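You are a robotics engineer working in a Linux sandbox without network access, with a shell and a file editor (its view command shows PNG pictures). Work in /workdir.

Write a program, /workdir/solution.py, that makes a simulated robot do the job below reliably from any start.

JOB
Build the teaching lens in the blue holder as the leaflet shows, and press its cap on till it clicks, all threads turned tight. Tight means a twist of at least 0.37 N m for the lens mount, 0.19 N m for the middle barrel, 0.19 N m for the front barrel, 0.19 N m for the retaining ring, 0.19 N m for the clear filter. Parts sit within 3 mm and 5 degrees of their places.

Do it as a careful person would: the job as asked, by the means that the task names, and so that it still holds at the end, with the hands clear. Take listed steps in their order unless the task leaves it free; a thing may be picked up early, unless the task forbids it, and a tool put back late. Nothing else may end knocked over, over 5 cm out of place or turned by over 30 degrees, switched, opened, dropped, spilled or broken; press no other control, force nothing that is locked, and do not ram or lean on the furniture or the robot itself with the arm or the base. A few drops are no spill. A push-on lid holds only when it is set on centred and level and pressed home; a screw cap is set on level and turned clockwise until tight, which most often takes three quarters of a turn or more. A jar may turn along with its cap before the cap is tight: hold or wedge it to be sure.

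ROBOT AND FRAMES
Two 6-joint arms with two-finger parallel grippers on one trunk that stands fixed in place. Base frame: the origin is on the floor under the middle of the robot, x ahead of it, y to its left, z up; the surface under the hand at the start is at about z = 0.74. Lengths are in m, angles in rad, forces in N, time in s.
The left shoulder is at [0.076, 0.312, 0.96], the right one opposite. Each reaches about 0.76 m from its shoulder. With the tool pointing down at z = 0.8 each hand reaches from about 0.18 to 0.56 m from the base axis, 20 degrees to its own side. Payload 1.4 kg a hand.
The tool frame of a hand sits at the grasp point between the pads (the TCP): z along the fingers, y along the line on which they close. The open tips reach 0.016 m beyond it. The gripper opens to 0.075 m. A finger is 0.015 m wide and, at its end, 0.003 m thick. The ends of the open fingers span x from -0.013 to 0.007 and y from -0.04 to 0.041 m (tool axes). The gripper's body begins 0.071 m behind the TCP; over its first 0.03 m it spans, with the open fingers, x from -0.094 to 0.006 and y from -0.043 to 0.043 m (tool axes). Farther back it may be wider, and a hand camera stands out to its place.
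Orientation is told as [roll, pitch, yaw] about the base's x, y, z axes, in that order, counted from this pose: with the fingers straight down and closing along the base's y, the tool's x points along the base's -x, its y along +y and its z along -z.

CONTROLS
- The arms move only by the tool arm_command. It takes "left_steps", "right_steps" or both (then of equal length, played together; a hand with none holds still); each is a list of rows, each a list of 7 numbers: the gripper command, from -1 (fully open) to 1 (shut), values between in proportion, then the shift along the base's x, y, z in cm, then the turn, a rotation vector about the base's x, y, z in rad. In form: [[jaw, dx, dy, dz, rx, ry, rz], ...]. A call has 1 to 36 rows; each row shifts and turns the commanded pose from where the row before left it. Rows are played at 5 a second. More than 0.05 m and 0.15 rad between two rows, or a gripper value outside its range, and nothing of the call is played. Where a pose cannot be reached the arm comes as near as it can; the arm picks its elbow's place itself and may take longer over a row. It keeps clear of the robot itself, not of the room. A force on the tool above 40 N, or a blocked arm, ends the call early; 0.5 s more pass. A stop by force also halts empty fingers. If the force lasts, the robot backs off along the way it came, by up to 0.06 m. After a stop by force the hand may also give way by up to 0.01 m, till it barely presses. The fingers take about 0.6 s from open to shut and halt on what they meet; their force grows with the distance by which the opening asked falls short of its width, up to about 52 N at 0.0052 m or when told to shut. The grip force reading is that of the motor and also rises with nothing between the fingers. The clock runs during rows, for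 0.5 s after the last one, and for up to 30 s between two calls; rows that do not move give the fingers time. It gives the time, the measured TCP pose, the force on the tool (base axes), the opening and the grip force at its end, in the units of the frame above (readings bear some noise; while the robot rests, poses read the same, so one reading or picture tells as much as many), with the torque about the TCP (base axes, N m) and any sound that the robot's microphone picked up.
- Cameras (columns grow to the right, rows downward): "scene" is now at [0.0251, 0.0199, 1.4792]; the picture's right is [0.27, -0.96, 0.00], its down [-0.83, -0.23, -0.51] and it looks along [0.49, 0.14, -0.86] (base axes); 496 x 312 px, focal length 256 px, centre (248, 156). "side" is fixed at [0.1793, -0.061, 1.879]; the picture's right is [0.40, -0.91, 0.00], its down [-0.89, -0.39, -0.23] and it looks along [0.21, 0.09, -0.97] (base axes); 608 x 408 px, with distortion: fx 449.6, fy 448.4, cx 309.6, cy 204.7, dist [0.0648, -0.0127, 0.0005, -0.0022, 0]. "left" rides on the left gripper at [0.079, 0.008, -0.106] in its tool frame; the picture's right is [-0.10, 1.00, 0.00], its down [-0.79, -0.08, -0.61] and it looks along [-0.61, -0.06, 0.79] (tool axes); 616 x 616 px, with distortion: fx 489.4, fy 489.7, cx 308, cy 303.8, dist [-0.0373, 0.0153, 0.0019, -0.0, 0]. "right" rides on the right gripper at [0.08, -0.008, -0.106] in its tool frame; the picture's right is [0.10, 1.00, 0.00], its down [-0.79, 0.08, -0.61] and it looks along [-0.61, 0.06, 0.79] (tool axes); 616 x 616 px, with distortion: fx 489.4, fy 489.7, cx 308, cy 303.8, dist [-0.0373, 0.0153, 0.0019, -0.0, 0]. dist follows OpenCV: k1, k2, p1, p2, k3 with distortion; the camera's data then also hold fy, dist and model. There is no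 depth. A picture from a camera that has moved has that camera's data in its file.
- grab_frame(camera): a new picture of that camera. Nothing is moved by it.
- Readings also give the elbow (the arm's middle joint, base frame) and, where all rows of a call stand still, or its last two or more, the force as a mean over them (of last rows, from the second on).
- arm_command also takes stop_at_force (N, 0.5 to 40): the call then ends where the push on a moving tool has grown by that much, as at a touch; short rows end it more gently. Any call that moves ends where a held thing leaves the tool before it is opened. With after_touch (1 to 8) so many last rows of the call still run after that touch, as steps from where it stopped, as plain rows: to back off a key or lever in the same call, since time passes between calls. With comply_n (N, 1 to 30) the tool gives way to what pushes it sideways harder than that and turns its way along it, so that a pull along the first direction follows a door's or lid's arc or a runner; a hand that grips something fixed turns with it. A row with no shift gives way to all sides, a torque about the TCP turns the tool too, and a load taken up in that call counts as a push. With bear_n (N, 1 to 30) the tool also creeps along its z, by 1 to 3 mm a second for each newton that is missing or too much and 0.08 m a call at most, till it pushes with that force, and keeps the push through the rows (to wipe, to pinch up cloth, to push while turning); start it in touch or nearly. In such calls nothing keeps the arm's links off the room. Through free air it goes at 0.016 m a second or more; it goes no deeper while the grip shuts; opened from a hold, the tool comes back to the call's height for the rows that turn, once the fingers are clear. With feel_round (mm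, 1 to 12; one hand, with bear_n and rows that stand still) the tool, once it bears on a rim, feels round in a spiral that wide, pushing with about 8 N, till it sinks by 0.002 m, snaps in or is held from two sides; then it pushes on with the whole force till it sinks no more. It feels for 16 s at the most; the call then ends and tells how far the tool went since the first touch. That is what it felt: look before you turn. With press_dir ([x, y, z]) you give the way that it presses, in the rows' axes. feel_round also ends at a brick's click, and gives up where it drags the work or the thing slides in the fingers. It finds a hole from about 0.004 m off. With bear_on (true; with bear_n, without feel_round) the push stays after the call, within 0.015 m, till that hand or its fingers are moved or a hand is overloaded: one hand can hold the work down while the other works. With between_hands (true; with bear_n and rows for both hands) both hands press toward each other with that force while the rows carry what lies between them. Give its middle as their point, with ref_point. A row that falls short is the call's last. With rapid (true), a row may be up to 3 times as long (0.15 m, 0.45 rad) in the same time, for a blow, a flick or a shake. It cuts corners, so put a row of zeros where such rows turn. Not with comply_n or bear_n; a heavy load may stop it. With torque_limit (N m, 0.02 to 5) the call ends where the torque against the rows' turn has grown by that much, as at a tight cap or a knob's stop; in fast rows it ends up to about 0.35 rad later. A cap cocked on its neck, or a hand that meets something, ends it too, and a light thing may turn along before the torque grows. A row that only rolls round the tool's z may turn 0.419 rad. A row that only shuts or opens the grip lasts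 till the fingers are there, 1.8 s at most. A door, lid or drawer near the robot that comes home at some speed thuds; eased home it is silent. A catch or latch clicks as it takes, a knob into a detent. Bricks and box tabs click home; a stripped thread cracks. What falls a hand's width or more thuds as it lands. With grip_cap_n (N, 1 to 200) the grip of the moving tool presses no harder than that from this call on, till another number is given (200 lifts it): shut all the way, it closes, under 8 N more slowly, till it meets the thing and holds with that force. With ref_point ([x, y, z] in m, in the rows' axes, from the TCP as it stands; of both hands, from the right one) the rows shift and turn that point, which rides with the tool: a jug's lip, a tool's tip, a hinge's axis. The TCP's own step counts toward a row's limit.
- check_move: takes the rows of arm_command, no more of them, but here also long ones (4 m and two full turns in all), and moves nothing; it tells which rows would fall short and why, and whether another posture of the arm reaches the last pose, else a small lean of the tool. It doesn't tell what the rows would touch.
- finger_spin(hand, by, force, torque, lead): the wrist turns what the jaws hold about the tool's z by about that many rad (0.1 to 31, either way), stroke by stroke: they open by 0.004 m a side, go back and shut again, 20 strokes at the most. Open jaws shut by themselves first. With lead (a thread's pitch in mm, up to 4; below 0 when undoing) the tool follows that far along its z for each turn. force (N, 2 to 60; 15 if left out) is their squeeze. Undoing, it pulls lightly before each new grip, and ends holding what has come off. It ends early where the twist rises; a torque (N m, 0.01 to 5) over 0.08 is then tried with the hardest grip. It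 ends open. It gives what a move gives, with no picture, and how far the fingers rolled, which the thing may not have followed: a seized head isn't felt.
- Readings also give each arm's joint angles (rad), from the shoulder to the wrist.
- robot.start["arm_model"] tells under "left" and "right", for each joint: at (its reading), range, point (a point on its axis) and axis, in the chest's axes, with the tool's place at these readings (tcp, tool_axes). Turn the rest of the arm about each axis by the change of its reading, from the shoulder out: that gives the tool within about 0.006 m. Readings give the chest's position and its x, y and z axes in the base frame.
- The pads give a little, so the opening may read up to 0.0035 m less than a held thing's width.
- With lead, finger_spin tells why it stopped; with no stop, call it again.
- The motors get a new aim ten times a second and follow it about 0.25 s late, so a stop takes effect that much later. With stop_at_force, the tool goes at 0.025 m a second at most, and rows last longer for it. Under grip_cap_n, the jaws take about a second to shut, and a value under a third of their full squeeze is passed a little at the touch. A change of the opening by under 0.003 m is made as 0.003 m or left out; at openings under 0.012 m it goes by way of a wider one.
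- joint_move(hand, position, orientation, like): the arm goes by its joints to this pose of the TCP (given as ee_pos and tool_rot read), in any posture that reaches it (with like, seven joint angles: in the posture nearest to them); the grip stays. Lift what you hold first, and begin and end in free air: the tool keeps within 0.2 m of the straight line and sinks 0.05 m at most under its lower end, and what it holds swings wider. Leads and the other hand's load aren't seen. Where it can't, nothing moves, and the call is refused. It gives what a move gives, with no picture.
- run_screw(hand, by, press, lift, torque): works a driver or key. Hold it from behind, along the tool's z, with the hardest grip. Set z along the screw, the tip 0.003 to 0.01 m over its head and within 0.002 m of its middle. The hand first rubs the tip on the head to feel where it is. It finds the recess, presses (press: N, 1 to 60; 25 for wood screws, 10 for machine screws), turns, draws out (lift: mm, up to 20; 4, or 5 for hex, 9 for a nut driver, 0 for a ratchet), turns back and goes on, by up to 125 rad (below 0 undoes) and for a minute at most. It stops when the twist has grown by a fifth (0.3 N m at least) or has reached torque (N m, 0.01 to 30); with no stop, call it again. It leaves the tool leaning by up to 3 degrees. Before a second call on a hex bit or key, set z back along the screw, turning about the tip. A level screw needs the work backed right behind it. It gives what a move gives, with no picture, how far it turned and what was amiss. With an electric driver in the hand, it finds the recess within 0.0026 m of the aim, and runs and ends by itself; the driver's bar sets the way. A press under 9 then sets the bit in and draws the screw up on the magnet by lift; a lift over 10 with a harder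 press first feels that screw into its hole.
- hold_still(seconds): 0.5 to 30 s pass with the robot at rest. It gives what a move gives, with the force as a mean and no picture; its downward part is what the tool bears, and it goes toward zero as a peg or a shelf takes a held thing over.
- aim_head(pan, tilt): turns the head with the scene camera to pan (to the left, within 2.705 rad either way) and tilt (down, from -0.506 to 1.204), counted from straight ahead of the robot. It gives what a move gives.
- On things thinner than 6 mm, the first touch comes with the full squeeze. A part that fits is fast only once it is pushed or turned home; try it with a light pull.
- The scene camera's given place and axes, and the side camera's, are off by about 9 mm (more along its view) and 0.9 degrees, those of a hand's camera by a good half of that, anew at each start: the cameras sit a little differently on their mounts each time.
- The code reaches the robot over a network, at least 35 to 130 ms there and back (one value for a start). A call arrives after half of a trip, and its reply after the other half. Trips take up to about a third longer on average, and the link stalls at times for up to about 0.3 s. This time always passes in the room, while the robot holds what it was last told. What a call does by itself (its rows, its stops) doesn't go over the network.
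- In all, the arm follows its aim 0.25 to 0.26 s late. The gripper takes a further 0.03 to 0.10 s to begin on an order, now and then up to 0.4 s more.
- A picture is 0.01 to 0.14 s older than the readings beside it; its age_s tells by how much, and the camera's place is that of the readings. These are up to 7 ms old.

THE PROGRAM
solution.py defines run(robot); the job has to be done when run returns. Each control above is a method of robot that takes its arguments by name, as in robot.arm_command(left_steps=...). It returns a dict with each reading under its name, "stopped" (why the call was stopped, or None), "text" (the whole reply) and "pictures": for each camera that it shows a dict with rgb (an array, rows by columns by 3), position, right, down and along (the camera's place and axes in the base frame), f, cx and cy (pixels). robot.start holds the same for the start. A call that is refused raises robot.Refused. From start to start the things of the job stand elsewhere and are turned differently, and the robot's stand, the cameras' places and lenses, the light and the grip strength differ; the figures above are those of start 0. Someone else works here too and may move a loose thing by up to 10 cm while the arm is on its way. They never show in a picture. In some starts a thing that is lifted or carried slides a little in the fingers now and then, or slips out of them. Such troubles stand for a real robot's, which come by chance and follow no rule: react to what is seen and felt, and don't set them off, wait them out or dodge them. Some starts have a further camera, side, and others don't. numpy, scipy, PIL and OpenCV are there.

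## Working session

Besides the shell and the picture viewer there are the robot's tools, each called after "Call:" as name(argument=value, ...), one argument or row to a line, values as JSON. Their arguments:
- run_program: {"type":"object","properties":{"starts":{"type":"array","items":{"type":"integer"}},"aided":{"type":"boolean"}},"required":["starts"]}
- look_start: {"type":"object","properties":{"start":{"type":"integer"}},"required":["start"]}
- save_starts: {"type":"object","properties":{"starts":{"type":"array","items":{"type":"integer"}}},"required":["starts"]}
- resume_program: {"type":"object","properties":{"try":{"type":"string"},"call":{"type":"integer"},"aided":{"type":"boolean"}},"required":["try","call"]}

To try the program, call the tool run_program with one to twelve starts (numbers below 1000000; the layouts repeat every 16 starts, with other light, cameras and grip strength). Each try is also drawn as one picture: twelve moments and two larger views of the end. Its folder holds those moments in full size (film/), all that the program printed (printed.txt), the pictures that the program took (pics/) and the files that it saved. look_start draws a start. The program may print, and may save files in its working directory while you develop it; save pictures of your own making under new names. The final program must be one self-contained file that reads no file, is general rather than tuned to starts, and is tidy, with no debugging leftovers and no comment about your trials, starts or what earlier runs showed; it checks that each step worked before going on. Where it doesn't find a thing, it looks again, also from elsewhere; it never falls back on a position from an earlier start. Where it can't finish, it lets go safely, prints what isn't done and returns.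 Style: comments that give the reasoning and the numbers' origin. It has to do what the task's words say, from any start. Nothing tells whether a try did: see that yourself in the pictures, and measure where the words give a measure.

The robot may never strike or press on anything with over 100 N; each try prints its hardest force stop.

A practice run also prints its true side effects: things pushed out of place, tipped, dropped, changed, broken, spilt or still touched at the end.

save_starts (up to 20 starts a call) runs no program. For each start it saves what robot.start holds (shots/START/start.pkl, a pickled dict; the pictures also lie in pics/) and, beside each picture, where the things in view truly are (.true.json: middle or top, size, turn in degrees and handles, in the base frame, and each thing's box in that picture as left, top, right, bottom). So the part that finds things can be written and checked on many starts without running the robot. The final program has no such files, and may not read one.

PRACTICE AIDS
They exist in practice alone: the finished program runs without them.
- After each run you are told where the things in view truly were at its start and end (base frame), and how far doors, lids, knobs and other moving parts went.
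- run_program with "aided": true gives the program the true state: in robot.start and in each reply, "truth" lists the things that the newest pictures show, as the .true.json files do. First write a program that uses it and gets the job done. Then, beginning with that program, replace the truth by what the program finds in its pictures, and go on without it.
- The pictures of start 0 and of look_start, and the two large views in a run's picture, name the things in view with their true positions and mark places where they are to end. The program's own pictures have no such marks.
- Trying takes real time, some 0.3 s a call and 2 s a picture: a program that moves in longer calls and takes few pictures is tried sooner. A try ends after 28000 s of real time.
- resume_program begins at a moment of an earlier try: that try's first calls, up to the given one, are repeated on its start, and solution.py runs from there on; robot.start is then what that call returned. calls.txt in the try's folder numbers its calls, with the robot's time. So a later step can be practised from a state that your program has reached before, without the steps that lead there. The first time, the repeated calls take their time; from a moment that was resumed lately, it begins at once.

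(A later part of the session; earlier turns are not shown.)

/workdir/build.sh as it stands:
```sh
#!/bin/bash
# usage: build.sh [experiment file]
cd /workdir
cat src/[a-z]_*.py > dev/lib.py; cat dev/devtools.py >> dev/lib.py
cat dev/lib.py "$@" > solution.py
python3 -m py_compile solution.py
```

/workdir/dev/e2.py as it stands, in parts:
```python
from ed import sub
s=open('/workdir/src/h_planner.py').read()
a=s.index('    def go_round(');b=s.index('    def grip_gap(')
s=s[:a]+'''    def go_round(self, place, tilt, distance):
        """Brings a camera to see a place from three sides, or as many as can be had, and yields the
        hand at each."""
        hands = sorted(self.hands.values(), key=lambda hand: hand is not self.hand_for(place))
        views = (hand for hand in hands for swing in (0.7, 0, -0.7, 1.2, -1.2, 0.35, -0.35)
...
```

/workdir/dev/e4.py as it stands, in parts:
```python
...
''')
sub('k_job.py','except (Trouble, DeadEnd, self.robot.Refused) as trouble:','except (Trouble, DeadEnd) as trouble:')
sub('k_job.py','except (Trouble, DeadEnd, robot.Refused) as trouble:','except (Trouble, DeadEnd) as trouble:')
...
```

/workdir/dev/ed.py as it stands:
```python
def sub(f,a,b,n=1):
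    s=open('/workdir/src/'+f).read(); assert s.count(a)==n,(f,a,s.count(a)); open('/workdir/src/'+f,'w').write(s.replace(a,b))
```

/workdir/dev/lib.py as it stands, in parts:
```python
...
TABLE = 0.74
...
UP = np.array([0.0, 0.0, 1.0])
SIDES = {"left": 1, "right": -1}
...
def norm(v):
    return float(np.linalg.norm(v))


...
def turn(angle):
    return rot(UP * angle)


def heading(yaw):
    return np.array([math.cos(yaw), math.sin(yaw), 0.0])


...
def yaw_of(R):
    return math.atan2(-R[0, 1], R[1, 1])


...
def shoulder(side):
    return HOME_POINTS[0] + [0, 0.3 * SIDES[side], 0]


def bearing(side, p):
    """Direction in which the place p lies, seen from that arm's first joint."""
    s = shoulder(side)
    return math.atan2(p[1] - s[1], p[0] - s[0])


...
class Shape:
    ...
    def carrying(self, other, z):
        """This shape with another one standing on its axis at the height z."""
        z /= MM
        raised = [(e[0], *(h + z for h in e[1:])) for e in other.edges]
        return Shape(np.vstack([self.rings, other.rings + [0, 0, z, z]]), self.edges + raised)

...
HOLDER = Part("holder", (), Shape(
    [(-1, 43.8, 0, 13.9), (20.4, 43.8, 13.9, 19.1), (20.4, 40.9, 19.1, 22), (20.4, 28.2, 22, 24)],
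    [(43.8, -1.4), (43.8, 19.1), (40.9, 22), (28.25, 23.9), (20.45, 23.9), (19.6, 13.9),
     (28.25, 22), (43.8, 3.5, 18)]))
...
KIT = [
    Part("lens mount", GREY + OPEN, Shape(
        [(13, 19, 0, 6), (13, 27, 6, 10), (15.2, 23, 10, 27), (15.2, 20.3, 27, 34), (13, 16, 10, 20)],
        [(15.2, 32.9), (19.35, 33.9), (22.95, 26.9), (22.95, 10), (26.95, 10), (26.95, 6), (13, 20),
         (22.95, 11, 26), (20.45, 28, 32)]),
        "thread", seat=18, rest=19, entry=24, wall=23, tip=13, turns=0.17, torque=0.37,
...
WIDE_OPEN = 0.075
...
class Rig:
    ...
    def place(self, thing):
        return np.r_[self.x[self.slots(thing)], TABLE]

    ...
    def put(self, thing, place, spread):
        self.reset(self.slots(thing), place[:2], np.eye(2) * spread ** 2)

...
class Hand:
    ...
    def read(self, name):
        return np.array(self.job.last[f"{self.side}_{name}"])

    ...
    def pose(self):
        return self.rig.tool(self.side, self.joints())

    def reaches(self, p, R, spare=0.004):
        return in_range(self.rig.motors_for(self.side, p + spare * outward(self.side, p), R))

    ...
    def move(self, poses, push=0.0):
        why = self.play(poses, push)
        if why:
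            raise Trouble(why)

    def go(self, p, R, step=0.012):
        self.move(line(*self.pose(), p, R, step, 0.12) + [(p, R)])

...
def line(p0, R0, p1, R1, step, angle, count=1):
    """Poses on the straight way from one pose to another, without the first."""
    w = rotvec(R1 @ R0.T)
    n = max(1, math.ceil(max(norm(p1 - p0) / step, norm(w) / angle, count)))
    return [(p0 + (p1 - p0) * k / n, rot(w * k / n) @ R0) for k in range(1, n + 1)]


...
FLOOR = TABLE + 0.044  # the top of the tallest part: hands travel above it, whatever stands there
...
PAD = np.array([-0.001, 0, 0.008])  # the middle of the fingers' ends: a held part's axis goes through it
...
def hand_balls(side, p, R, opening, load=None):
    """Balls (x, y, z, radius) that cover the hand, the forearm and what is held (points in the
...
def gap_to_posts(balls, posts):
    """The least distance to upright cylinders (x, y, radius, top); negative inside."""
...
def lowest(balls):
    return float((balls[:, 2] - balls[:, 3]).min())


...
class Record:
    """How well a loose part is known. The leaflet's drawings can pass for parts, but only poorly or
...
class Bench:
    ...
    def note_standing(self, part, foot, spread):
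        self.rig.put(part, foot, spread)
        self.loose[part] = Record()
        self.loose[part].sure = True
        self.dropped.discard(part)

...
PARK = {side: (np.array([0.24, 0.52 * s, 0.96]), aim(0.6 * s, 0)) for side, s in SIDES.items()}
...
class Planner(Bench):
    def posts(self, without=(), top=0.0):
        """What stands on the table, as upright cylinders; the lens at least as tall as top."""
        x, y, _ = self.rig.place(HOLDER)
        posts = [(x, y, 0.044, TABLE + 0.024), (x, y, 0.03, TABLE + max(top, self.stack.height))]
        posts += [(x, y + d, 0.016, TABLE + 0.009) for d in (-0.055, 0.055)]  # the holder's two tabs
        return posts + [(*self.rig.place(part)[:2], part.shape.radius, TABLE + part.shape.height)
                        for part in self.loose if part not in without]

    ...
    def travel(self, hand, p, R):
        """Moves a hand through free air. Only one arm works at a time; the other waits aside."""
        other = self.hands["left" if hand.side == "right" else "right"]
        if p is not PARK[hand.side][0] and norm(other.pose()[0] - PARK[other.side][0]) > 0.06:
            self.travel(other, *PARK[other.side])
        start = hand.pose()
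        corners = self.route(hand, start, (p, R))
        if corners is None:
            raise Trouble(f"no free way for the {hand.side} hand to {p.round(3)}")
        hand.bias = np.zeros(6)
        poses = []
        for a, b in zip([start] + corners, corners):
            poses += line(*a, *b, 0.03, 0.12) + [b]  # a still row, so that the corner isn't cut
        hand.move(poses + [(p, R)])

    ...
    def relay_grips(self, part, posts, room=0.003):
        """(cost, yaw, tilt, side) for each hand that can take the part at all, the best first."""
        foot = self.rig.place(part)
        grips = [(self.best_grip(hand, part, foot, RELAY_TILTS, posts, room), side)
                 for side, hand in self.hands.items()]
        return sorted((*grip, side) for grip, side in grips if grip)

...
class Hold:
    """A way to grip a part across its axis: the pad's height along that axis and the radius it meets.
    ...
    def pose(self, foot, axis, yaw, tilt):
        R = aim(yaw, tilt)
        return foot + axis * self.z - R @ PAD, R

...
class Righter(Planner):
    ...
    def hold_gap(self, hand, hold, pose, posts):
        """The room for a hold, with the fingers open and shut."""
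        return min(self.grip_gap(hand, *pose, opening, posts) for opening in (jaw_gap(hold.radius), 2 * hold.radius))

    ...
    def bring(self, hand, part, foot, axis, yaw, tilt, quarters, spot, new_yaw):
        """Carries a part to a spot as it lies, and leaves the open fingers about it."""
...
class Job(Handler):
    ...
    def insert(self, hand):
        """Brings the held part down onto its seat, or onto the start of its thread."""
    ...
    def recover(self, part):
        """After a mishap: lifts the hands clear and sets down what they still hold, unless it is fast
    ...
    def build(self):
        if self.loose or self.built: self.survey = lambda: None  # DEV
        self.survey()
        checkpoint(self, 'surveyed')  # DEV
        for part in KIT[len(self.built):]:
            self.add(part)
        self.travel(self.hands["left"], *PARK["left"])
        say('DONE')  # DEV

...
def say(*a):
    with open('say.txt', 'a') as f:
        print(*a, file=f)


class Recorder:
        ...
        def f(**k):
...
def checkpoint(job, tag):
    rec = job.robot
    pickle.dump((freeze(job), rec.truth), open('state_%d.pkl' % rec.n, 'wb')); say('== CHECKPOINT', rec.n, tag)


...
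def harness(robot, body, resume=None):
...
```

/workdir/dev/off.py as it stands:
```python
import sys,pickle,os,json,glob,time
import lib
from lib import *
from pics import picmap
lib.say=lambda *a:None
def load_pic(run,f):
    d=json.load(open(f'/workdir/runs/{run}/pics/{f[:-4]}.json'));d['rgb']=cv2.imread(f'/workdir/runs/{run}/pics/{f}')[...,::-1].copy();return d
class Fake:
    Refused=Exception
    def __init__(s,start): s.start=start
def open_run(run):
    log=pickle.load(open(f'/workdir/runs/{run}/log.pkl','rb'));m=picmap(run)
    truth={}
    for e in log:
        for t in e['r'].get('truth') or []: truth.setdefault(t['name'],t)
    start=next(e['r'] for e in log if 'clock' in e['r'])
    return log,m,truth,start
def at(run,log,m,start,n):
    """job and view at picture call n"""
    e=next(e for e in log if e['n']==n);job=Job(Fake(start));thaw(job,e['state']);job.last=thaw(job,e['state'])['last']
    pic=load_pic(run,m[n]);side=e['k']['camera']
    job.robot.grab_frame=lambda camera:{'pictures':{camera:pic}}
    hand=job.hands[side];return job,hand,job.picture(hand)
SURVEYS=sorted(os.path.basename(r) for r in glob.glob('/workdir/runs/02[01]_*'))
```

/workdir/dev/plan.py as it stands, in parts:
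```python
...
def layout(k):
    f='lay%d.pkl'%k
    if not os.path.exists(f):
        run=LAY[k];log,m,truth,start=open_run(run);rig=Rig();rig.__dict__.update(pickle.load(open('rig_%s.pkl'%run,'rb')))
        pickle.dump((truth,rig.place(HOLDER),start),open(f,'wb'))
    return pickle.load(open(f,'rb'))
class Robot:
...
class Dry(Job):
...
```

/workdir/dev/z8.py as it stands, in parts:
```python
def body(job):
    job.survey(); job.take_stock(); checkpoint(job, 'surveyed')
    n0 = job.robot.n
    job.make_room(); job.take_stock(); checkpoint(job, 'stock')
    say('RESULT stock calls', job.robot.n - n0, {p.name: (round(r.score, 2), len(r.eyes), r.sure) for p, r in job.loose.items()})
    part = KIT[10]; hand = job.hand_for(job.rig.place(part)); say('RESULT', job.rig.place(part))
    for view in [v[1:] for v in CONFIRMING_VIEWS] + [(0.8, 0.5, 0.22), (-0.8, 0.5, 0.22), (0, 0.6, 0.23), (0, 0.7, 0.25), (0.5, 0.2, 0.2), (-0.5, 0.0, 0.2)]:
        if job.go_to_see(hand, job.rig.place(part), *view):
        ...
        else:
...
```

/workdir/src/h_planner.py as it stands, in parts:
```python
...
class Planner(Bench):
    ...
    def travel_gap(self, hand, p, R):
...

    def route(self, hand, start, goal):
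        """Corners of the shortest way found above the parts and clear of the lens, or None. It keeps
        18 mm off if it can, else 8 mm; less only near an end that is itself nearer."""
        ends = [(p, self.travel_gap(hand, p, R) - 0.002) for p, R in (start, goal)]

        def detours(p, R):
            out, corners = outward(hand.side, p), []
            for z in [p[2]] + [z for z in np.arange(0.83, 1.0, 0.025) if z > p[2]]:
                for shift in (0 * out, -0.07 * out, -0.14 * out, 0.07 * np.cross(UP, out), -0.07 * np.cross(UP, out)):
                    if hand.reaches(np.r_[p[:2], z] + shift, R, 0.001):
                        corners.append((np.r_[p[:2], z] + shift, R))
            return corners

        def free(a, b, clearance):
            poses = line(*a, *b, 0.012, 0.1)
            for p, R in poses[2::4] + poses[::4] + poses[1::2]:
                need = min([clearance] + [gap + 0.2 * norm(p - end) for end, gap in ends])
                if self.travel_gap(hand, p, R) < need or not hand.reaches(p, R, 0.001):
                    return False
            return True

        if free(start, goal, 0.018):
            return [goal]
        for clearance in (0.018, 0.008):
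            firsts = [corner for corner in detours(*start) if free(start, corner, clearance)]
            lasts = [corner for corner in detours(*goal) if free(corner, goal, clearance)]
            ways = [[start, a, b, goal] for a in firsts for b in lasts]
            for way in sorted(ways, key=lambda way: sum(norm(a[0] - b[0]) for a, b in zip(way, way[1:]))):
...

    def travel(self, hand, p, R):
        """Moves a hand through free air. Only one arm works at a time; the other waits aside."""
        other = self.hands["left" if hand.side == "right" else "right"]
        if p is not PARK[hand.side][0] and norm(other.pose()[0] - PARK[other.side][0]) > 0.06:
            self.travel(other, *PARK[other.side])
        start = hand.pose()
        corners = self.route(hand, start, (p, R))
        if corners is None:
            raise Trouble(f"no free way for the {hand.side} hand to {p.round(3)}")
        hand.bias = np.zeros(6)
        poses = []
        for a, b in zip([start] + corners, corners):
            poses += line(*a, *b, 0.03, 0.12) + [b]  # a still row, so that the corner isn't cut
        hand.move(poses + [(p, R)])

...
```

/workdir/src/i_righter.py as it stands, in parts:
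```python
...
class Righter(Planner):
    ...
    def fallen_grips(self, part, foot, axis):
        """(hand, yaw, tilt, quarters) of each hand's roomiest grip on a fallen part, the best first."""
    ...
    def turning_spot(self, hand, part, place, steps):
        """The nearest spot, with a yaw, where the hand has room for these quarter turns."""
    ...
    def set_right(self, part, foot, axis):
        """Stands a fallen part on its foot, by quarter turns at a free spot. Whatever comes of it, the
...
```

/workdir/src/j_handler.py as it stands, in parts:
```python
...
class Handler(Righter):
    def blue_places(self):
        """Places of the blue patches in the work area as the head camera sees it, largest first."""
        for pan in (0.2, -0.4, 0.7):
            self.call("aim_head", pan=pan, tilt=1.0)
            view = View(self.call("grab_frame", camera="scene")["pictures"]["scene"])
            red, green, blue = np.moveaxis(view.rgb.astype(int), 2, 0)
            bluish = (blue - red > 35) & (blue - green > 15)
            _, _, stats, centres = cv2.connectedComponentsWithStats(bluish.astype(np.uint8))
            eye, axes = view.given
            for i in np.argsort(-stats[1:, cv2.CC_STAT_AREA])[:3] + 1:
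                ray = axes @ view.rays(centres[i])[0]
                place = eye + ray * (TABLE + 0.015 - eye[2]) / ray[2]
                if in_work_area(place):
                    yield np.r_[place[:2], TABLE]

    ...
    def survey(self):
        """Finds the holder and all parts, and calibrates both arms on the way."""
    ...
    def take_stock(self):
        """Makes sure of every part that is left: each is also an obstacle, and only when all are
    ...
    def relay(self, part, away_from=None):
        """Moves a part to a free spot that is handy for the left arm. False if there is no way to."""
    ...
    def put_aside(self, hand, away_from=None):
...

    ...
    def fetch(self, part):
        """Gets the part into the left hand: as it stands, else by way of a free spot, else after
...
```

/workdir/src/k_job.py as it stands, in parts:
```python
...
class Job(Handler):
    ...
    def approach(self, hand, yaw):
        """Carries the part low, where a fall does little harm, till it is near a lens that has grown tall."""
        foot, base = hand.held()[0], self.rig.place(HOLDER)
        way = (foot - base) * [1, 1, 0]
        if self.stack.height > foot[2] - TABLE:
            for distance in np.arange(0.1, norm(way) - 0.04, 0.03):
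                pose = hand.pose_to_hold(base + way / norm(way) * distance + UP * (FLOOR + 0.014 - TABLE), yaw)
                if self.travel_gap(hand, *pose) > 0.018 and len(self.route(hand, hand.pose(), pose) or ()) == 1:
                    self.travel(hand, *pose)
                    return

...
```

View /workdir/runs/052_start223/film.png

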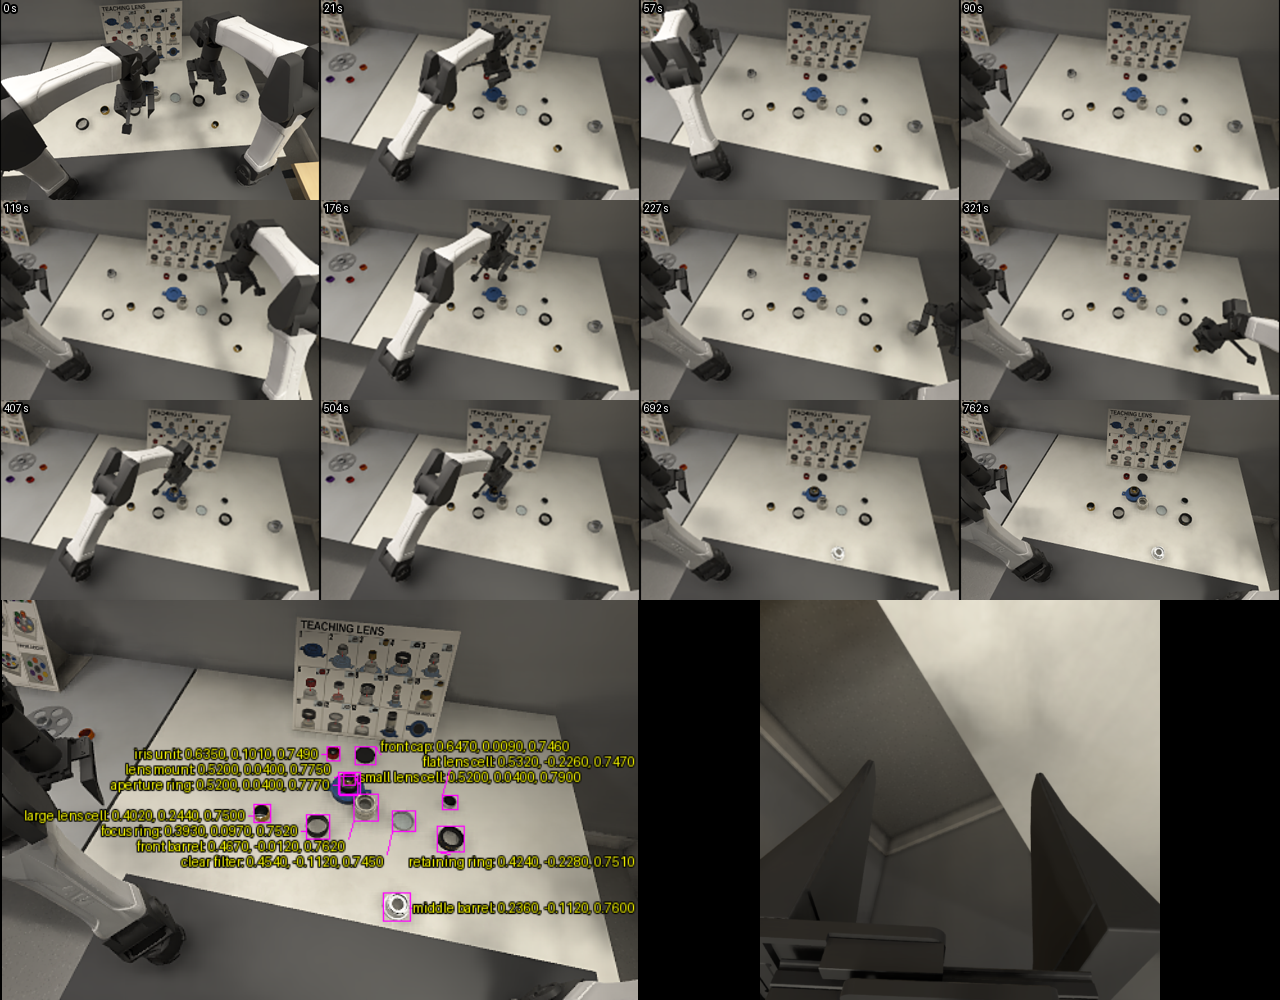

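```bash
cd /workdir; tail -45 runs/052_start223/calls.txt | tr '\n' ';'; echo; cat dev/plan.py
```

```text
447 670.4 s arm_command;448 671.5 s hold_still;449 671.6 s grab_frame;450 675.8 s arm_command;451 681.3 s arm_command;452 682.4 s hold_still;453 682.5 s grab_frame;454 691.6 s arm_command;455 695.7 s arm_command;456 696.8 s hold_still;457 696.9 s grab_frame;458 700.0 s arm_command;459 701.1 s hold_still;460 701.2 s grab_frame;461 707.7 s arm_command;462 712.3 s arm_command;463 713.3 s arm_command;464 714.3 s arm_command;465 715.1 s arm_command;466 721.0 s arm_command;467 722.0 s arm_command;468 723.0 s arm_command;469 723.8 s arm_command;470 729.0 s arm_command;471 730.0 s arm_command;472 731.0 s arm_command;473 731.8 s arm_command;474 737.0 s arm_command;475 738.0 s arm_command;476 739.0 s arm_command;477 739.8 s arm_command;478 745.3 s arm_command;479 746.3 s arm_command;480 747.3 s arm_command;481 748.1 s arm_command;482 753.3 s arm_command;483 754.3 s arm_command;484 755.3 s arm_command;485 756.1 s arm_command;486 757.1 s arm_command;487 757.9 s arm_command;488 759.1 s arm_command;489 759.9 s arm_command;490 761.1 s arm_command;491 762.3 s arm_command;
# dry run of the planning, with an ideal arm and perfect sight
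from off import *
import random
LAY={int(r.split('start')[1])%16:r for r in SURVEYS}
HOLD={};CAL=pickle.load(open('replay_lib.pkl','rb'))
def layout(k):
    f='lay%d.pkl'%k
    if not os.path.exists(f):
        run=LAY[k];log,m,truth,start=open_run(run);rig=Rig();rig.__dict__.update(pickle.load(open('rig_%s.pkl'%run,'rb')))
        pickle.dump((truth,rig.place(HOLDER),start),open(f,'wb'))
    return pickle.load(open(f,'rb'))
class Robot:
    Refused=Exception
    def __init__(s,start): s.start=start;s.state={k:v for k,v in start.items() if k!='truth'};s.rows=0;s.gap=(1,None);s.pgap=(1,None)
    def arm_command(s,**k):
        side='left' if 'left_steps' in k else 'right';job=s.job;hand=job.hands[side];p,R=hand.reading()
        for row in k[side+'_steps']:
            p=p+np.array(row[1:4])/100;R=rot(row[4:])@R;s.rows+=1
            q=inverse(side,p,R);assert in_range(q),(side,p,q)
            pt,Rt=job.rig.tool(side,q);op=max((1-row[0])/2*0.075,2*hand.load.wall if hand.load else 0)
            b=hand_balls(side,pt,Rt,op,hull_points(hand.load.shape,*hand.grasp)[::2] if hand.load else None)
            L=s.leaf;n=heading(math.radians(L['yaw']+90));t=np.array([-n[1],n[0],0]);d=b[:,:3]-np.r_[L['centre'][:2],TABLE]
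            u,v,h=d@n+L['size'][1]/2,abs(d@t)-L['size'][0]/2,d[:,2]
            front=(-u+0.5*h)*0.894;g=np.max([front,v,h-0.265],0)-b[:,3]
            if g.min()<s.gap[0]: s.gap=(g.min(),s.doing,pt.round(3))
            others=[(*s.true[x][:2],x.shape.radius,TABLE+x.shape.height) for x in s.true if x is not hand.load and norm((s.true[x]-pt)[:2])>0.02]
            g=gap_to_posts(b,others)
            if g<s.pgap[0]: s.pgap=(g,s.doing,pt.round(3))
        s.state[side+'_ee_pos']=p;s.state[side+'_tool_rot']=Rotation.from_matrix(R@DOWN).as_euler('xyz');s.state[side+'_opening']=(1-row[0])/2*0.075;s.state[side+'_finger_force']=15.0;s.state['stopped']=None
        return dict(s.state)
    def hold_still(s,**k): return dict(s.state)
class Dry(Job):
    def picture(s,hand): s.npic+=1;return None
    def look(s,hand,view=None,seen=(),only=None):
        if view is None: s.npic+=1
        for p in s.loose: s.loose[p].sure=True
        return {p:None for p in [HOLDER,*s.loose]}
    scan=look
    def measure_load(s,hand,view): s.robot.true.pop(hand.load,None)
    def lower(s,hand,base,yaw,entry):
        z=hand.load.rest if entry else 0
        if not entry: s.robot.true[hand.load]=base
        hand.go(*hand.pose_to_hold(base+UP*z,yaw));return z
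    def screw(s,hand,part):
        s.tight=True;t=s.building_tilts(part)[0];lo,hi=s.swing_range(hand,part,t);s.txt.append('swing %.1f'%(hi-lo))
        p,R=hand.pose();hand.move(s.swung(p,R,lo-yaw_of(R),0.1));p,R=hand.pose();hand.move(s.swung(p,R,hi-yaw_of(R),0.1));p,R=hand.pose();hand.move(s.swung(p,R,(hi+lo)/2-yaw_of(R),0.1))
    def press(s,hand,part): s.tight=True
    def place_on_lens(s,hand,view,part): return s.rig.place(HOLDER)+UP*part.seat,0
    def pick(s,hand,part,yaw,tilt):
        r=s.robot;r.doing=part.name
        if s.rng.random()<s.pmove:
            for _ in range(100):
                q=s.rig.place(part)+heading(s.rng.uniform(0,6.3))*s.rng.uniform(0.04,0.1)
                if 0.27<q[0]<0.66 and -0.5<q[1]<0.7 and gap_to_posts(np.array([[*q,part.shape.radius]]),s.posts([part]))>0.015:
                    s.rig.put(part,q,0.001);r.true[part]=q;s.txt.append('moved %s %s'%(part.name,q[:2].round(2)));return False
        return Job.pick(s,hand,part,yaw,tilt)
def work(a):
    k,seed=a;truth,H,start=layout(k);r=Robot(start);job=Dry(r);r.job=job;r.leaf=truth['leaflet'];job.txt=txt=[];job.npic=0;r.doing='survey'
    lib.say=lambda *a:txt.append(' '.join(map(str,a))) if a[0] in('relay','search') else None;lib.truly=lib.checkpoint=lambda *a:None
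    job.rng=rng=np.random.default_rng(seed*16+k);job.pmove=0.15 if seed else 0;rig=job.rig
    for side in SIDES:
        own=[x for f,(A,x) in CAL.items() if int(f[14:-4])%16==k];sl=rig.first[side]+np.arange(22)
        if own and not os.environ.get('RAND'): rig.x[sl]=own[seed%len(own)][sl]
        else: rig.x[sl]=rng.multivariate_normal(rig.x[sl],rig.C[np.ix_(sl,sl)]*0.4)
    rig.put(HOLDER,H,0.001);r.true={}
    for p in KIT: rig.put(p,np.array(truth[p.name]['centre']),0.001);job.loose[p]=Record();job.loose[p].sure=True;r.true[p]=rig.place(p)
    t0=time.time();res='ok'
    try:
        for hand in job.hands.values(): hand.move(line(*hand.pose(), *PARK[hand.side], 0.04, 0.12))
        miss=[t[:2].round(2).tolist() for t in STATIONS if not job.go_to_see(job.hand_for(t),t)]
        cal=[sum(job.go_to_see(h,H,*v) for v in CALIBRATION_VIEWS) for h in job.hands.values()]
        if miss or min(cal)<5: txt.append('unseen %s cal %s'%(miss,cal))
        job.survey=lambda:None;job.build()
    except Exception as e:
        import traceback
        res='FAIL %r %s'%(e,' < '.join(f.name for f in traceback.extract_tb(sys.exc_info()[2])[:0:-1]))
    sw=[float(t[6:]) for t in txt if t.startswith('swing')]
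    return '%d/%d %s %.0fs leaf %.0f %s parts %.0f %s swing %s | %s'%(k,seed,res,time.time()-t0,r.gap[0]*1e3,r.gap[1] if r.gap[0]<0.015 else '',r.pgap[0]*1e3,r.pgap[1] if r.pgap[0]<0.003 else '',min(sw,default=0),'; '.join(t.replace('relay ','').replace(' lens cell','') for t in txt if not t.startswith('swing')) if res!='ok' or V else sum(t.startswith('relay') for t in txt))
V=os.environ.get('V')
if __name__=='__main__':
    from multiprocessing import Pool
    ks=eval(sys.argv[1]);seeds=eval(sys.argv[2])
    for l in Pool(2).imap(work,[(k,s) for s in seeds for k in ks]): print(l,flush=True)
```

```bash
cd /workdir; export OMP_NUM_THREADS=1 OPENBLAS_NUM_THREADS=1; ./build.sh dev/z8.py; cd dev; cat > grid.py <<'EOF'
# dry run: one part stands at each place of a grid; can it be fetched and brought to the lens?
from plan import *
def setup(k, seed, nbuilt, keep=False):
    truth,H,start=layout(k);r=Robot(start);job=Dry(r);r.job=job;r.leaf=truth['leaflet'];job.txt=txt=[];job.npic=0;r.doing='survey'
    lib.say=lambda *a:txt.append(' '.join(map(str,a))) if a[0] in('relay','search') else None;lib.truly=lib.checkpoint=lambda *a:None
    job.rng=np.random.default_rng(seed);job.pmove=0;rig=job.rig
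    for side in SIDES:
        own=[x for f,(A,x) in CAL.items() if int(f[14:-4])%16==k];sl=rig.first[side]+np.arange(22)
        rig.x[sl]=own[seed%len(own)][sl] if own else job.rng.multivariate_normal(rig.x[sl],rig.C[np.ix_(sl,sl)]*0.4)
    rig.put(HOLDER,H,0.001);r.true={}
    for p in KIT[:nbuilt]: job.built.append(p);job.stack=job.stack.carrying(p.shape,p.seat)
    if keep:
        for p in KIT[nbuilt+1:]: rig.put(p,np.array(truth[p.name]['centre']),0.001);job.loose[p]=Record();job.loose[p].sure=True;r.true[p]=rig.place(p)
    else: job.take_stock=lambda:None
    for hand in job.hands.values(): hand.move(line(*hand.pose(), *PARK[hand.side], 0.04, 0.12))
    return job
def one(a):
    k,i,x,y,keep=a
    job=setup(k,0,i,keep);part=KIT[i];q=np.array([x,y,TABLE])
    if gap_to_posts(np.array([[*q,part.shape.radius]]),job.posts())<0.003: return ' ',''
    job.note_standing(part,q,0.001);job.robot.true[part]=q
    try:
        job.fetch(part);job.insert(job.hands['left'])
        return ('.' if not job.txt else 'r' if 'right' in job.txt[0] else 'l'),''
    except Exception as e:
        import traceback
        s=repr(e)
        return ('W' if 'free way' in s else 'T' if 'taken' in s else 'X'),'%s %.2f %.2f %s %s %s'%(part.name,x,y,s,' < '.join(f.name for f in traceback.extract_tb(sys.exc_info()[2])[:1:-1]),job.txt)
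if __name__=='__main__':
    from multiprocessing import Pool
    k,i=int(sys.argv[1]),int(sys.argv[2]);xs=eval(sys.argv[3]);ys=eval(sys.argv[4])
    res=Pool(2).map(one,[(k,i,x,y,0) for x in xs for y in ys],1)
    for n,x in enumerate(xs): print('%.3f'%x,' '.join(c for c,_ in res[n*len(ys):(n+1)*len(ys)]))
    for c,t in res:
        if c in 'WX': print(t[:230])
EOF
time python3 - <<'EOF'
from grid import *
print(one((15,3,0.236,-0.112,1)))
EOF
time python3 grid.py 15 3 "[0.2,0.22,0.24,0.26,0.28]" "np.arange(0.7,-0.56,-0.1)"
```

```text
('W', "middle barrel 0.24 -0.11 Trouble('no free way for the left hand to [ 0.245 -0.104  0.814]') travel < pick < pick < relay ['relay middle barrel left -2.67 0.67']")
0.200 T T T T T T T T T T T T T
0.220 l l l T r W W W W W l T W
0.240 . l l l r W r r W W l W W
0.260 . . . . . . . . . . r r r
0.280 . . . . . . . . . . r r r
middle barrel 0.22 0.20 Trouble('no free way for the right hand to [0.241 0.187 0.81 ]') travel < pick < pick < relay ['relay middle barrel right 2.61 0.83']
middle barrel 0.22 0.10 Trouble('no free way for the right hand to [0.24  0.089 0.811]') travel < pick < pick < relay ['relay middle barrel right 2.69 0.80']
middle barrel 0.22 0.00 Trouble('no free way for the left hand to [0.236 0.013 0.811]') travel < pick < pick < relay ['relay middle barrel left -2.58 0.83']
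middle barrel 0.22 -0.10 Trouble('no free way for the left hand to [ 0.236 -0.089  0.812]') travel < pick < pick < relay ['relay middle barrel left -2.69 0.80']
middle barrel 0.22 -0.20 Trouble('no free way for the left hand to [ 0.236 -0.187  0.811]') travel < pick < pick < relay ['relay middle barrel left -2.61 0.83']
middle barrel 0.22 -0.50 Trouble('no free way for the right hand to [ 0.278 -0.127  0.829]') travel < set_down < put_aside < relay ['relay middle barrel right -2.40 0.89']
middle barrel 0.24 0.20 Trouble('no free way for the right hand to [0.253 0.19  0.814]') travel < pick < pick < relay ['relay middle barrel right 2.58 0.67']
middle barrel 0.24 -0.10 Trouble('no free way for the left hand to [ 0.242 -0.096  0.815]') travel < pick < pick []
middle barrel 0.24 -0.20 Trouble('no free way for the left hand to [ 0.249 -0.191  0.814]') travel < pick < pick < relay ['relay middle barrel left -2.58 0.67']
middle barrel 0.24 -0.40 Trouble('no free way for the right hand to [ 0.278 -0.126  0.83 ]') travel < set_down < put_aside < relay ['relay middle barrel right -2.01 0.75']
middle barrel 0.24 -0.50 Trouble('no free way for the right hand to [ 0.278 -0.126  0.83 ]') travel < set_down < put_aside < relay ['relay middle barrel right -2.34 0.75']
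real	0m4.371s
user	0m4.217s
sys	0m0.067s

real	0m56.649s
user	1m50.813s
sys	0m0.118s
```

```bash
cd /workdir/dev; export OMP_NUM_THREADS=1 OPENBLAS_NUM_THREADS=1; cat > /tmp/e3.py <<'EOF'
from ed import sub
sub('h_planner.py', '''    def route(self, hand, start, goal):
        """Corners of the shortest way found above the parts and clear of the lens, or None. It keeps
        18 mm off if it can, else 8 mm; less only near an end that is itself nearer."""
''', '''    def leg(self, hand, start, goal):
        """Corners of the shortest way found above the parts and clear of the lens, or None. It keeps
        18 mm off if it can, else 8 mm; less only near an end that is itself nearer."""
''')
sub('h_planner.py', '''    def travel(self, hand, p, R):
''', '''    def route(self, hand, start, goal):
        """The way in one leg, else in two, by a pose in the open with the hand in line with the arm: the
        shortest turn between two headings may lead round the back, where the wrist can't follow."""
        corners = self.leg(hand, start, goal)
        if corners:
            return corners
        poses = []
        for angle, reach, z in itertools.product(np.arange(-0.9, 0.91, 0.3), (0.3, 0.38), (0.84, 0.89, 0.94)):
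            pose = np.r_[shoulder(hand.side)[:2], z] + heading(angle) * reach, turn(angle - yaw_of(start[1])) @ start[1]
            if hand.reaches(*pose) and self.travel_gap(hand, *pose) > 0.02:
                poses.append(pose)
        for pose in sorted(poses, key=lambda pose: norm(pose[0] - start[0]) + norm(pose[0] - goal[0]))[:4]:
            last = self.leg(hand, pose, goal)
            first = last and self.leg(hand, start, pose)
            if first:
                return first + last
        return None

    def travel(self, hand, p, R):
''')
sub('k_job.py', "len(self.route(hand, hand.pose(), pose) or ()) == 1", "len(self.leg(hand, hand.pose(), pose) or ()) == 1")
EOF
PYTHONPATH=. python3 /tmp/e3.py; cd ..; ./build.sh dev/z8.py; cd dev; time python3 - <<'EOF'
from grid import *
print(one((15,3,0.236,-0.112,1)))
EOF
time python3 grid.py 15 3 "[0.21,0.22,0.24,0.26]" "np.arange(0.7,-0.56,-0.1)"
```

```text
('l', '')
0.210 l l T T T r r l l l T T T
0.220 l l l T r r r l l l l T r
0.240 . l l l r r r r . l l r r
0.260 . . . . . . . . . . r r r
real	0m6.333s
user	0m5.992s
sys	0m0.067s

real	1m10.439s
user	2m17.197s
sys	0m0.125s
```

```bash
cd /workdir/dev; export OMP_NUM_THREADS=1 OPENBLAS_NUM_THREADS=1; grep -n "def fetch" -A22 ../src/j_handler.py; grep -n "def set_right" -A26 ../src/i_righter.py; sed -n 1,30p fall.py | cut -c1-220
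```

```text
248:    def fetch(self, part):
249-        """Gets the part into the left hand: as it stands, else by way of a free spot, else after
250-        moving a neighbour that is in the way."""
251-        left = self.hands["left"]
252-        for _ in range(10):
253-            self.take_stock()
254-            foot = self.rig.place(part)
255-            grip = self.best_grip(left, part, foot, self.building_tilts(part), self.posts([part]))
256-            say('fetch', part.name, foot, grip and np.round(grip, 2))  # DEV
257-            if grip:
258-                if self.pick(left, part, *grip[1:]):
259-                    return
260-            elif not self.relay(part):
261-                near = sorted(set(self.loose) - {part}, key=lambda other: norm(self.rig.place(other) - foot))
262-                if not any(self.relay_grips(part, self.posts([part, other])) and self.relay(other, foot)
263-                           for other in near[:3]):
264-                    break
265-        raise Trouble(f"the {part.name} could not be taken")
266-
267-
190:    def set_right(self, part, foot, axis):
191-        """Stands a fallen part on its foot, by quarter turns at a free spot. Whatever comes of it, the
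192-        part is left to be looked for anew where the hand last had it."""
193-        for hand, yaw, tilt, quarters in self.fallen_grips(part, foot, axis):
194-            way = 1 if quarters < 0 else -1
195-            steps = [(q, q + way) for q in range(quarters, 0, way)]
196-            found = self.turning_spot(hand, part, foot, steps)
197-            if found:
198-                break
199-        else:
200-            raise DeadEnd(f"the {part.name} lies where it can't be set right")
201-        say('set right', part.name, hand.side, np.round([yaw, tilt, quarters], 2), found)  # DEV
202-        try:
203-            self.bring(hand, part, foot, axis, yaw, tilt, quarters, *found)
204-            for step in steps:
205-                self.tip_over(hand, part, *found, *step)
206-        finally:
207-            p, R = hand.pose()
208-            self.lose(part, p + R @ PAD)
209-            hand.load, hand.bias = None, np.zeros(6)
210-            hand.set_jaws(jaw_gap(part.shape.radius))
211-            hand.go(p + UP * max(0.0, FLOOR + 0.02 - lowest(hand_balls(hand.side, p, R, WIDE_OPEN))), R, step=0.02)
212-        return hand, found[0]  # DEV
213-
214-
# dry run of the righting for random falls
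from plan import *
import traceback
def fall(a):
    k,seed=a;truth,H,start=layout(k);r=Robot(start);job=Dry(r);r.job=job;r.leaf=truth['leaflet'];job.txt=txt=[];job.npic=0;r.doing='x'
    lib.say=lambda *a:None;lib.truly=lib.checkpoint=lambda *a:None
    job.rng=rng=np.random.default_rng(seed*16+k);job.pmove=0;rig=job.rig
    for side in SIDES:
        sl=rig.first[side]+np.arange(22);rig.x[sl]=rng.multivariate_normal(rig.x[sl],rig.C[np.ix_(sl,sl)]*0.4)
    rig.put(HOLDER,H,0.001);r.true={};n=rng.integers(12);part=KIT[n]
    for p in KIT[:n]: job.built.append(p);job.stack=job.stack.carrying(p.shape,p.seat)
    for p in KIT[n:]: rig.put(p,np.array(truth[p.name]['centre']),0.001);job.loose[p]=Record();job.loose[p].sure=True;r.true[p]=rig.place(p)
    origin=rig.place(part);del job.loose[part];del r.true[part]
    for hand in job.hands.values(): hand.move(line(*hand.pose(), *PARK[hand.side], 0.04, 0.12))
    while True:
        t=rng.random()**2;place=origin*(1-t)+H*t+heading(rng.uniform(0,6.3))*rng.uniform(0.03,0.12)
        if 0.2<place[0]<0.68 and gap_to_posts(np.array([[*place,part.shape.radius]]),job.posts())>0.001: break
    ax=resting_axes(part.shape);axis=ax[1] if rng.random()<0.6 else ax[2+rng.integers(60)]
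    foot=resting(part.shape,place,axis);job.lose(part,place)
    job.examine=lambda part,place:(foot,axis) if part in job.dropped and not state['done'] else (resting(part.shape,place,UP),UP)
    job.locate=lambda hand,part,foot,axis:(foot,axis)
    state={'done':False};res='ok';t0=time.time()
    nv=sum(1 for h in job.go_round(place,0.2,0.23))
    room=gap_to_posts(np.array([[*place,part.shape.radius]]),job.posts())
    try: 
        for _ in range(4):
            if job.set_right(part,foot,axis): break
        else: res='FAIL loops'
    except Exception as e:
        res='FAIL %s grips %d %s'%(str(e)[-25:],len(job.fallen_grips(part,foot,axis)),' < '.join(f.name for f in traceback.extract_tb(sys.exc_info()[2])[:0:-1]))
```

```bash
cd /workdir/dev; export OMP_NUM_THREADS=1 OPENBLAS_NUM_THREADS=1; cat > /tmp/e4.py <<'EOF'
from ed import sub
sub('j_handler.py', '''    def fetch(self, part):
        """Gets the part into the left hand: as it stands, else by way of a free spot, else after
        moving a neighbour that is in the way."""
''', '''    def move_neighbour(self, part):
        """Moves away a part that keeps this one from being taken. False if there is none that can be moved."""
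        foot = self.rig.place(part)
        near = sorted(set(self.loose) - {part}, key=lambda other: norm(self.rig.place(other) - foot))
        return any(self.relay_grips(part, self.posts([part, other])) and self.relay(other, foot) for other in near[:3])

    def fetch(self, part):
        """Gets the part into the left hand: as it stands, else by way of a free spot, else after moving a
        neighbour. Close to the robot's stand it takes one of the upright grips meant for fallen parts."""
''')
sub('j_handler.py', '''            elif not self.relay(part):
                near = sorted(set(self.loose) - {part}, key=lambda other: norm(self.rig.place(other) - foot))
                if not any(self.relay_grips(part, self.posts([part, other])) and self.relay(other, foot)
                           for other in near[:3]):
                    break
''', '''            elif not (self.relay(part) or self.move_neighbour(part)):
                if not self.fallen_grips(part, foot, UP):
                    break
                self.set_right(part, foot, UP)
''')
sub('i_righter.py', '''        """Stands a fallen part on its foot, by quarter turns at a free spot. Whatever comes of it, the
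        part is left to be looked for anew where the hand last had it."""
''', '''        """Brings a part to a spot with room for any lean of the hand, and stands it on its foot by quarter
        turns. Whatever comes of it, the part is left to be looked for anew where the hand last had it."""
''')
sub('i_righter.py', "found = self.turning_spot(hand, part, foot, steps)", "found = self.turning_spot(hand, part, foot, steps or [(0, 1)])")
EOF
PYTHONPATH=. python3 /tmp/e4.py; cd ..; ./build.sh dev/z8.py; cd dev; python3 - <<'EOF'
s=open('grid.py').read()
s=s.replace("    for hand in job.hands.values(): hand.move(line(*hand.pose(), *PARK[hand.side], 0.04, 0.12))\n    return job", """    job.locate=lambda hand,part,foot,axis:(foot,axis)
    def lose(part,place): job.note_standing(part,place,0.001);r.true[part]=rig.place(part);txt.insert(0,'upright grip')
    job.lose=lose
    for hand in job.hands.values(): hand.move(line(*hand.pose(), *PARK[hand.side], 0.04, 0.12))
    return job""").replace("'.' if not job.txt else ","'.' if not job.txt else 'u' if 'upright' in job.txt[0] else ")
open('grid.py','w').write(s)
EOF
cat > rnd.py <<'EOF'
from grid import *
from multiprocessing import Pool
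from collections import Counter
rng=np.random.default_rng(int(sys.argv[1]));jobs=[]
for _ in range(int(sys.argv[2])):
    k=int(rng.integers(16));i=int(rng.integers(12));truth,H,_=layout(k)
    o=np.array(truth[KIT[i].name]['centre']);t=rng.random()**2
    q=o*(1-t)+H*t+heading(rng.uniform(0,6.3))*rng.uniform(0.03,0.13)
    if rng.random()<0.35: q=np.array([rng.uniform(0.21,0.3),rng.uniform(-0.45,0.65)])
    if 0.205<q[0]<0.68: jobs.append((k,i,round(q[0],3),round(q[1],3),1))
res=Pool(2).map(one,jobs,1)
print(Counter(c for c,_ in res))
for j,(c,t) in zip(jobs,res):
    if c in 'WXT': print(j,t[:200])
EOF
time python3 grid.py 15 3 "[0.205,0.215]" "np.arange(0.7,-0.56,-0.1)"; time timeout 280 python3 rnd.py 1 110
```

```text
0.205 u u u u u u u u u u u u u
0.215 l l u u r r r l l l u u r
Counter({'.': 60, 'r': 21, ' ': 16, 'l': 5, 'u': 5})
real	0m57.583s
user	1m48.738s
sys	0m0.120s

real	1m20.317s
user	2m35.870s
sys	0m0.116s
```

```bash
cd /workdir; cat > dev/z9.py <<'EOF'
# parts are stood close to the robot's stand and have to be fetched from there
def plant(job, target, rng):
    for i in rng.permutation(12):
        part = KIT[i]; foot = job.rig.place(part); posts = job.posts([part])
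        if gap_to_posts(np.array([[*target, part.shape.radius]]), posts) < 0.02: continue
        for hand, yaw_t, tilt, _ in job.fallen_grips(part, target, UP):
            hold = Hold(part, 0, tilt)
            for swing in sorted(np.arange(-1.2, 1.21, 0.3), key=abs):
                yaw = bearing(hand.side, foot) + swing
                if job.hold_gap(hand, hold, hold.pose(foot, UP, yaw, tilt), posts) > 0.01:
                    say('PLANT', part.name, hand.side, target, round(yaw_t, 2), round(tilt, 2))
                    job.bring(hand, part, foot, UP, yaw, tilt, 0, target, yaw_t)
                    p, R = hand.pose(); job.lose(part, p + R @ PAD)
                    hand.go(p + UP * max(0.0, FLOOR + 0.02 - lowest(hand_balls(hand.side, p, R, WIDE_OPEN))), R, step=0.02)
                    job.travel(hand, *PARK[hand.side])
                    return part
def body(job):
    rng = np.random.default_rng(int(job.robot.start['pictures']['scene']['rgb'].astype(int).sum()))
    job.survey(); job.take_stock(); checkpoint(job, 'surveyed')
    targets = [(0.236, -0.112), (0.21, 0.4), (0.225, 0.12), (0.21, -0.4), (0.21, 0.05), (0.235, -0.48), (0.225, -0.2), (0.21, 0.3)]
    first = int(rng.integers(8))
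    for n in range(8):
        if job.robot.n > 230: break
        target = np.r_[targets[(first + n) % 8], TABLE]; result = 'loops'
        try:
            part = plant(job, target, rng)
        except Trouble as e:
            say('RESULT planting', target, e); job.recover(KIT[0]); job.take_stock(); continue
        if part is None: say('RESULT no plant', target); continue
        n0 = job.robot.n; mishap = False
        for _ in range(4):
            try:
                if mishap: job.recover(part)
                job.fetch(part); job.put_aside(job.hands['left']); result = 'ok'; break
            except Trouble as e:
                say('TROUBLE', e); mishap = True
        say('RESULT', part.name, target, result, job.robot.n - n0)
    job.travel(job.hands['left'], *PARK['left'])
def run(robot):
    harness(robot, body)
EOF
./build.sh dev/z9.py
```

```text
(no output)
```

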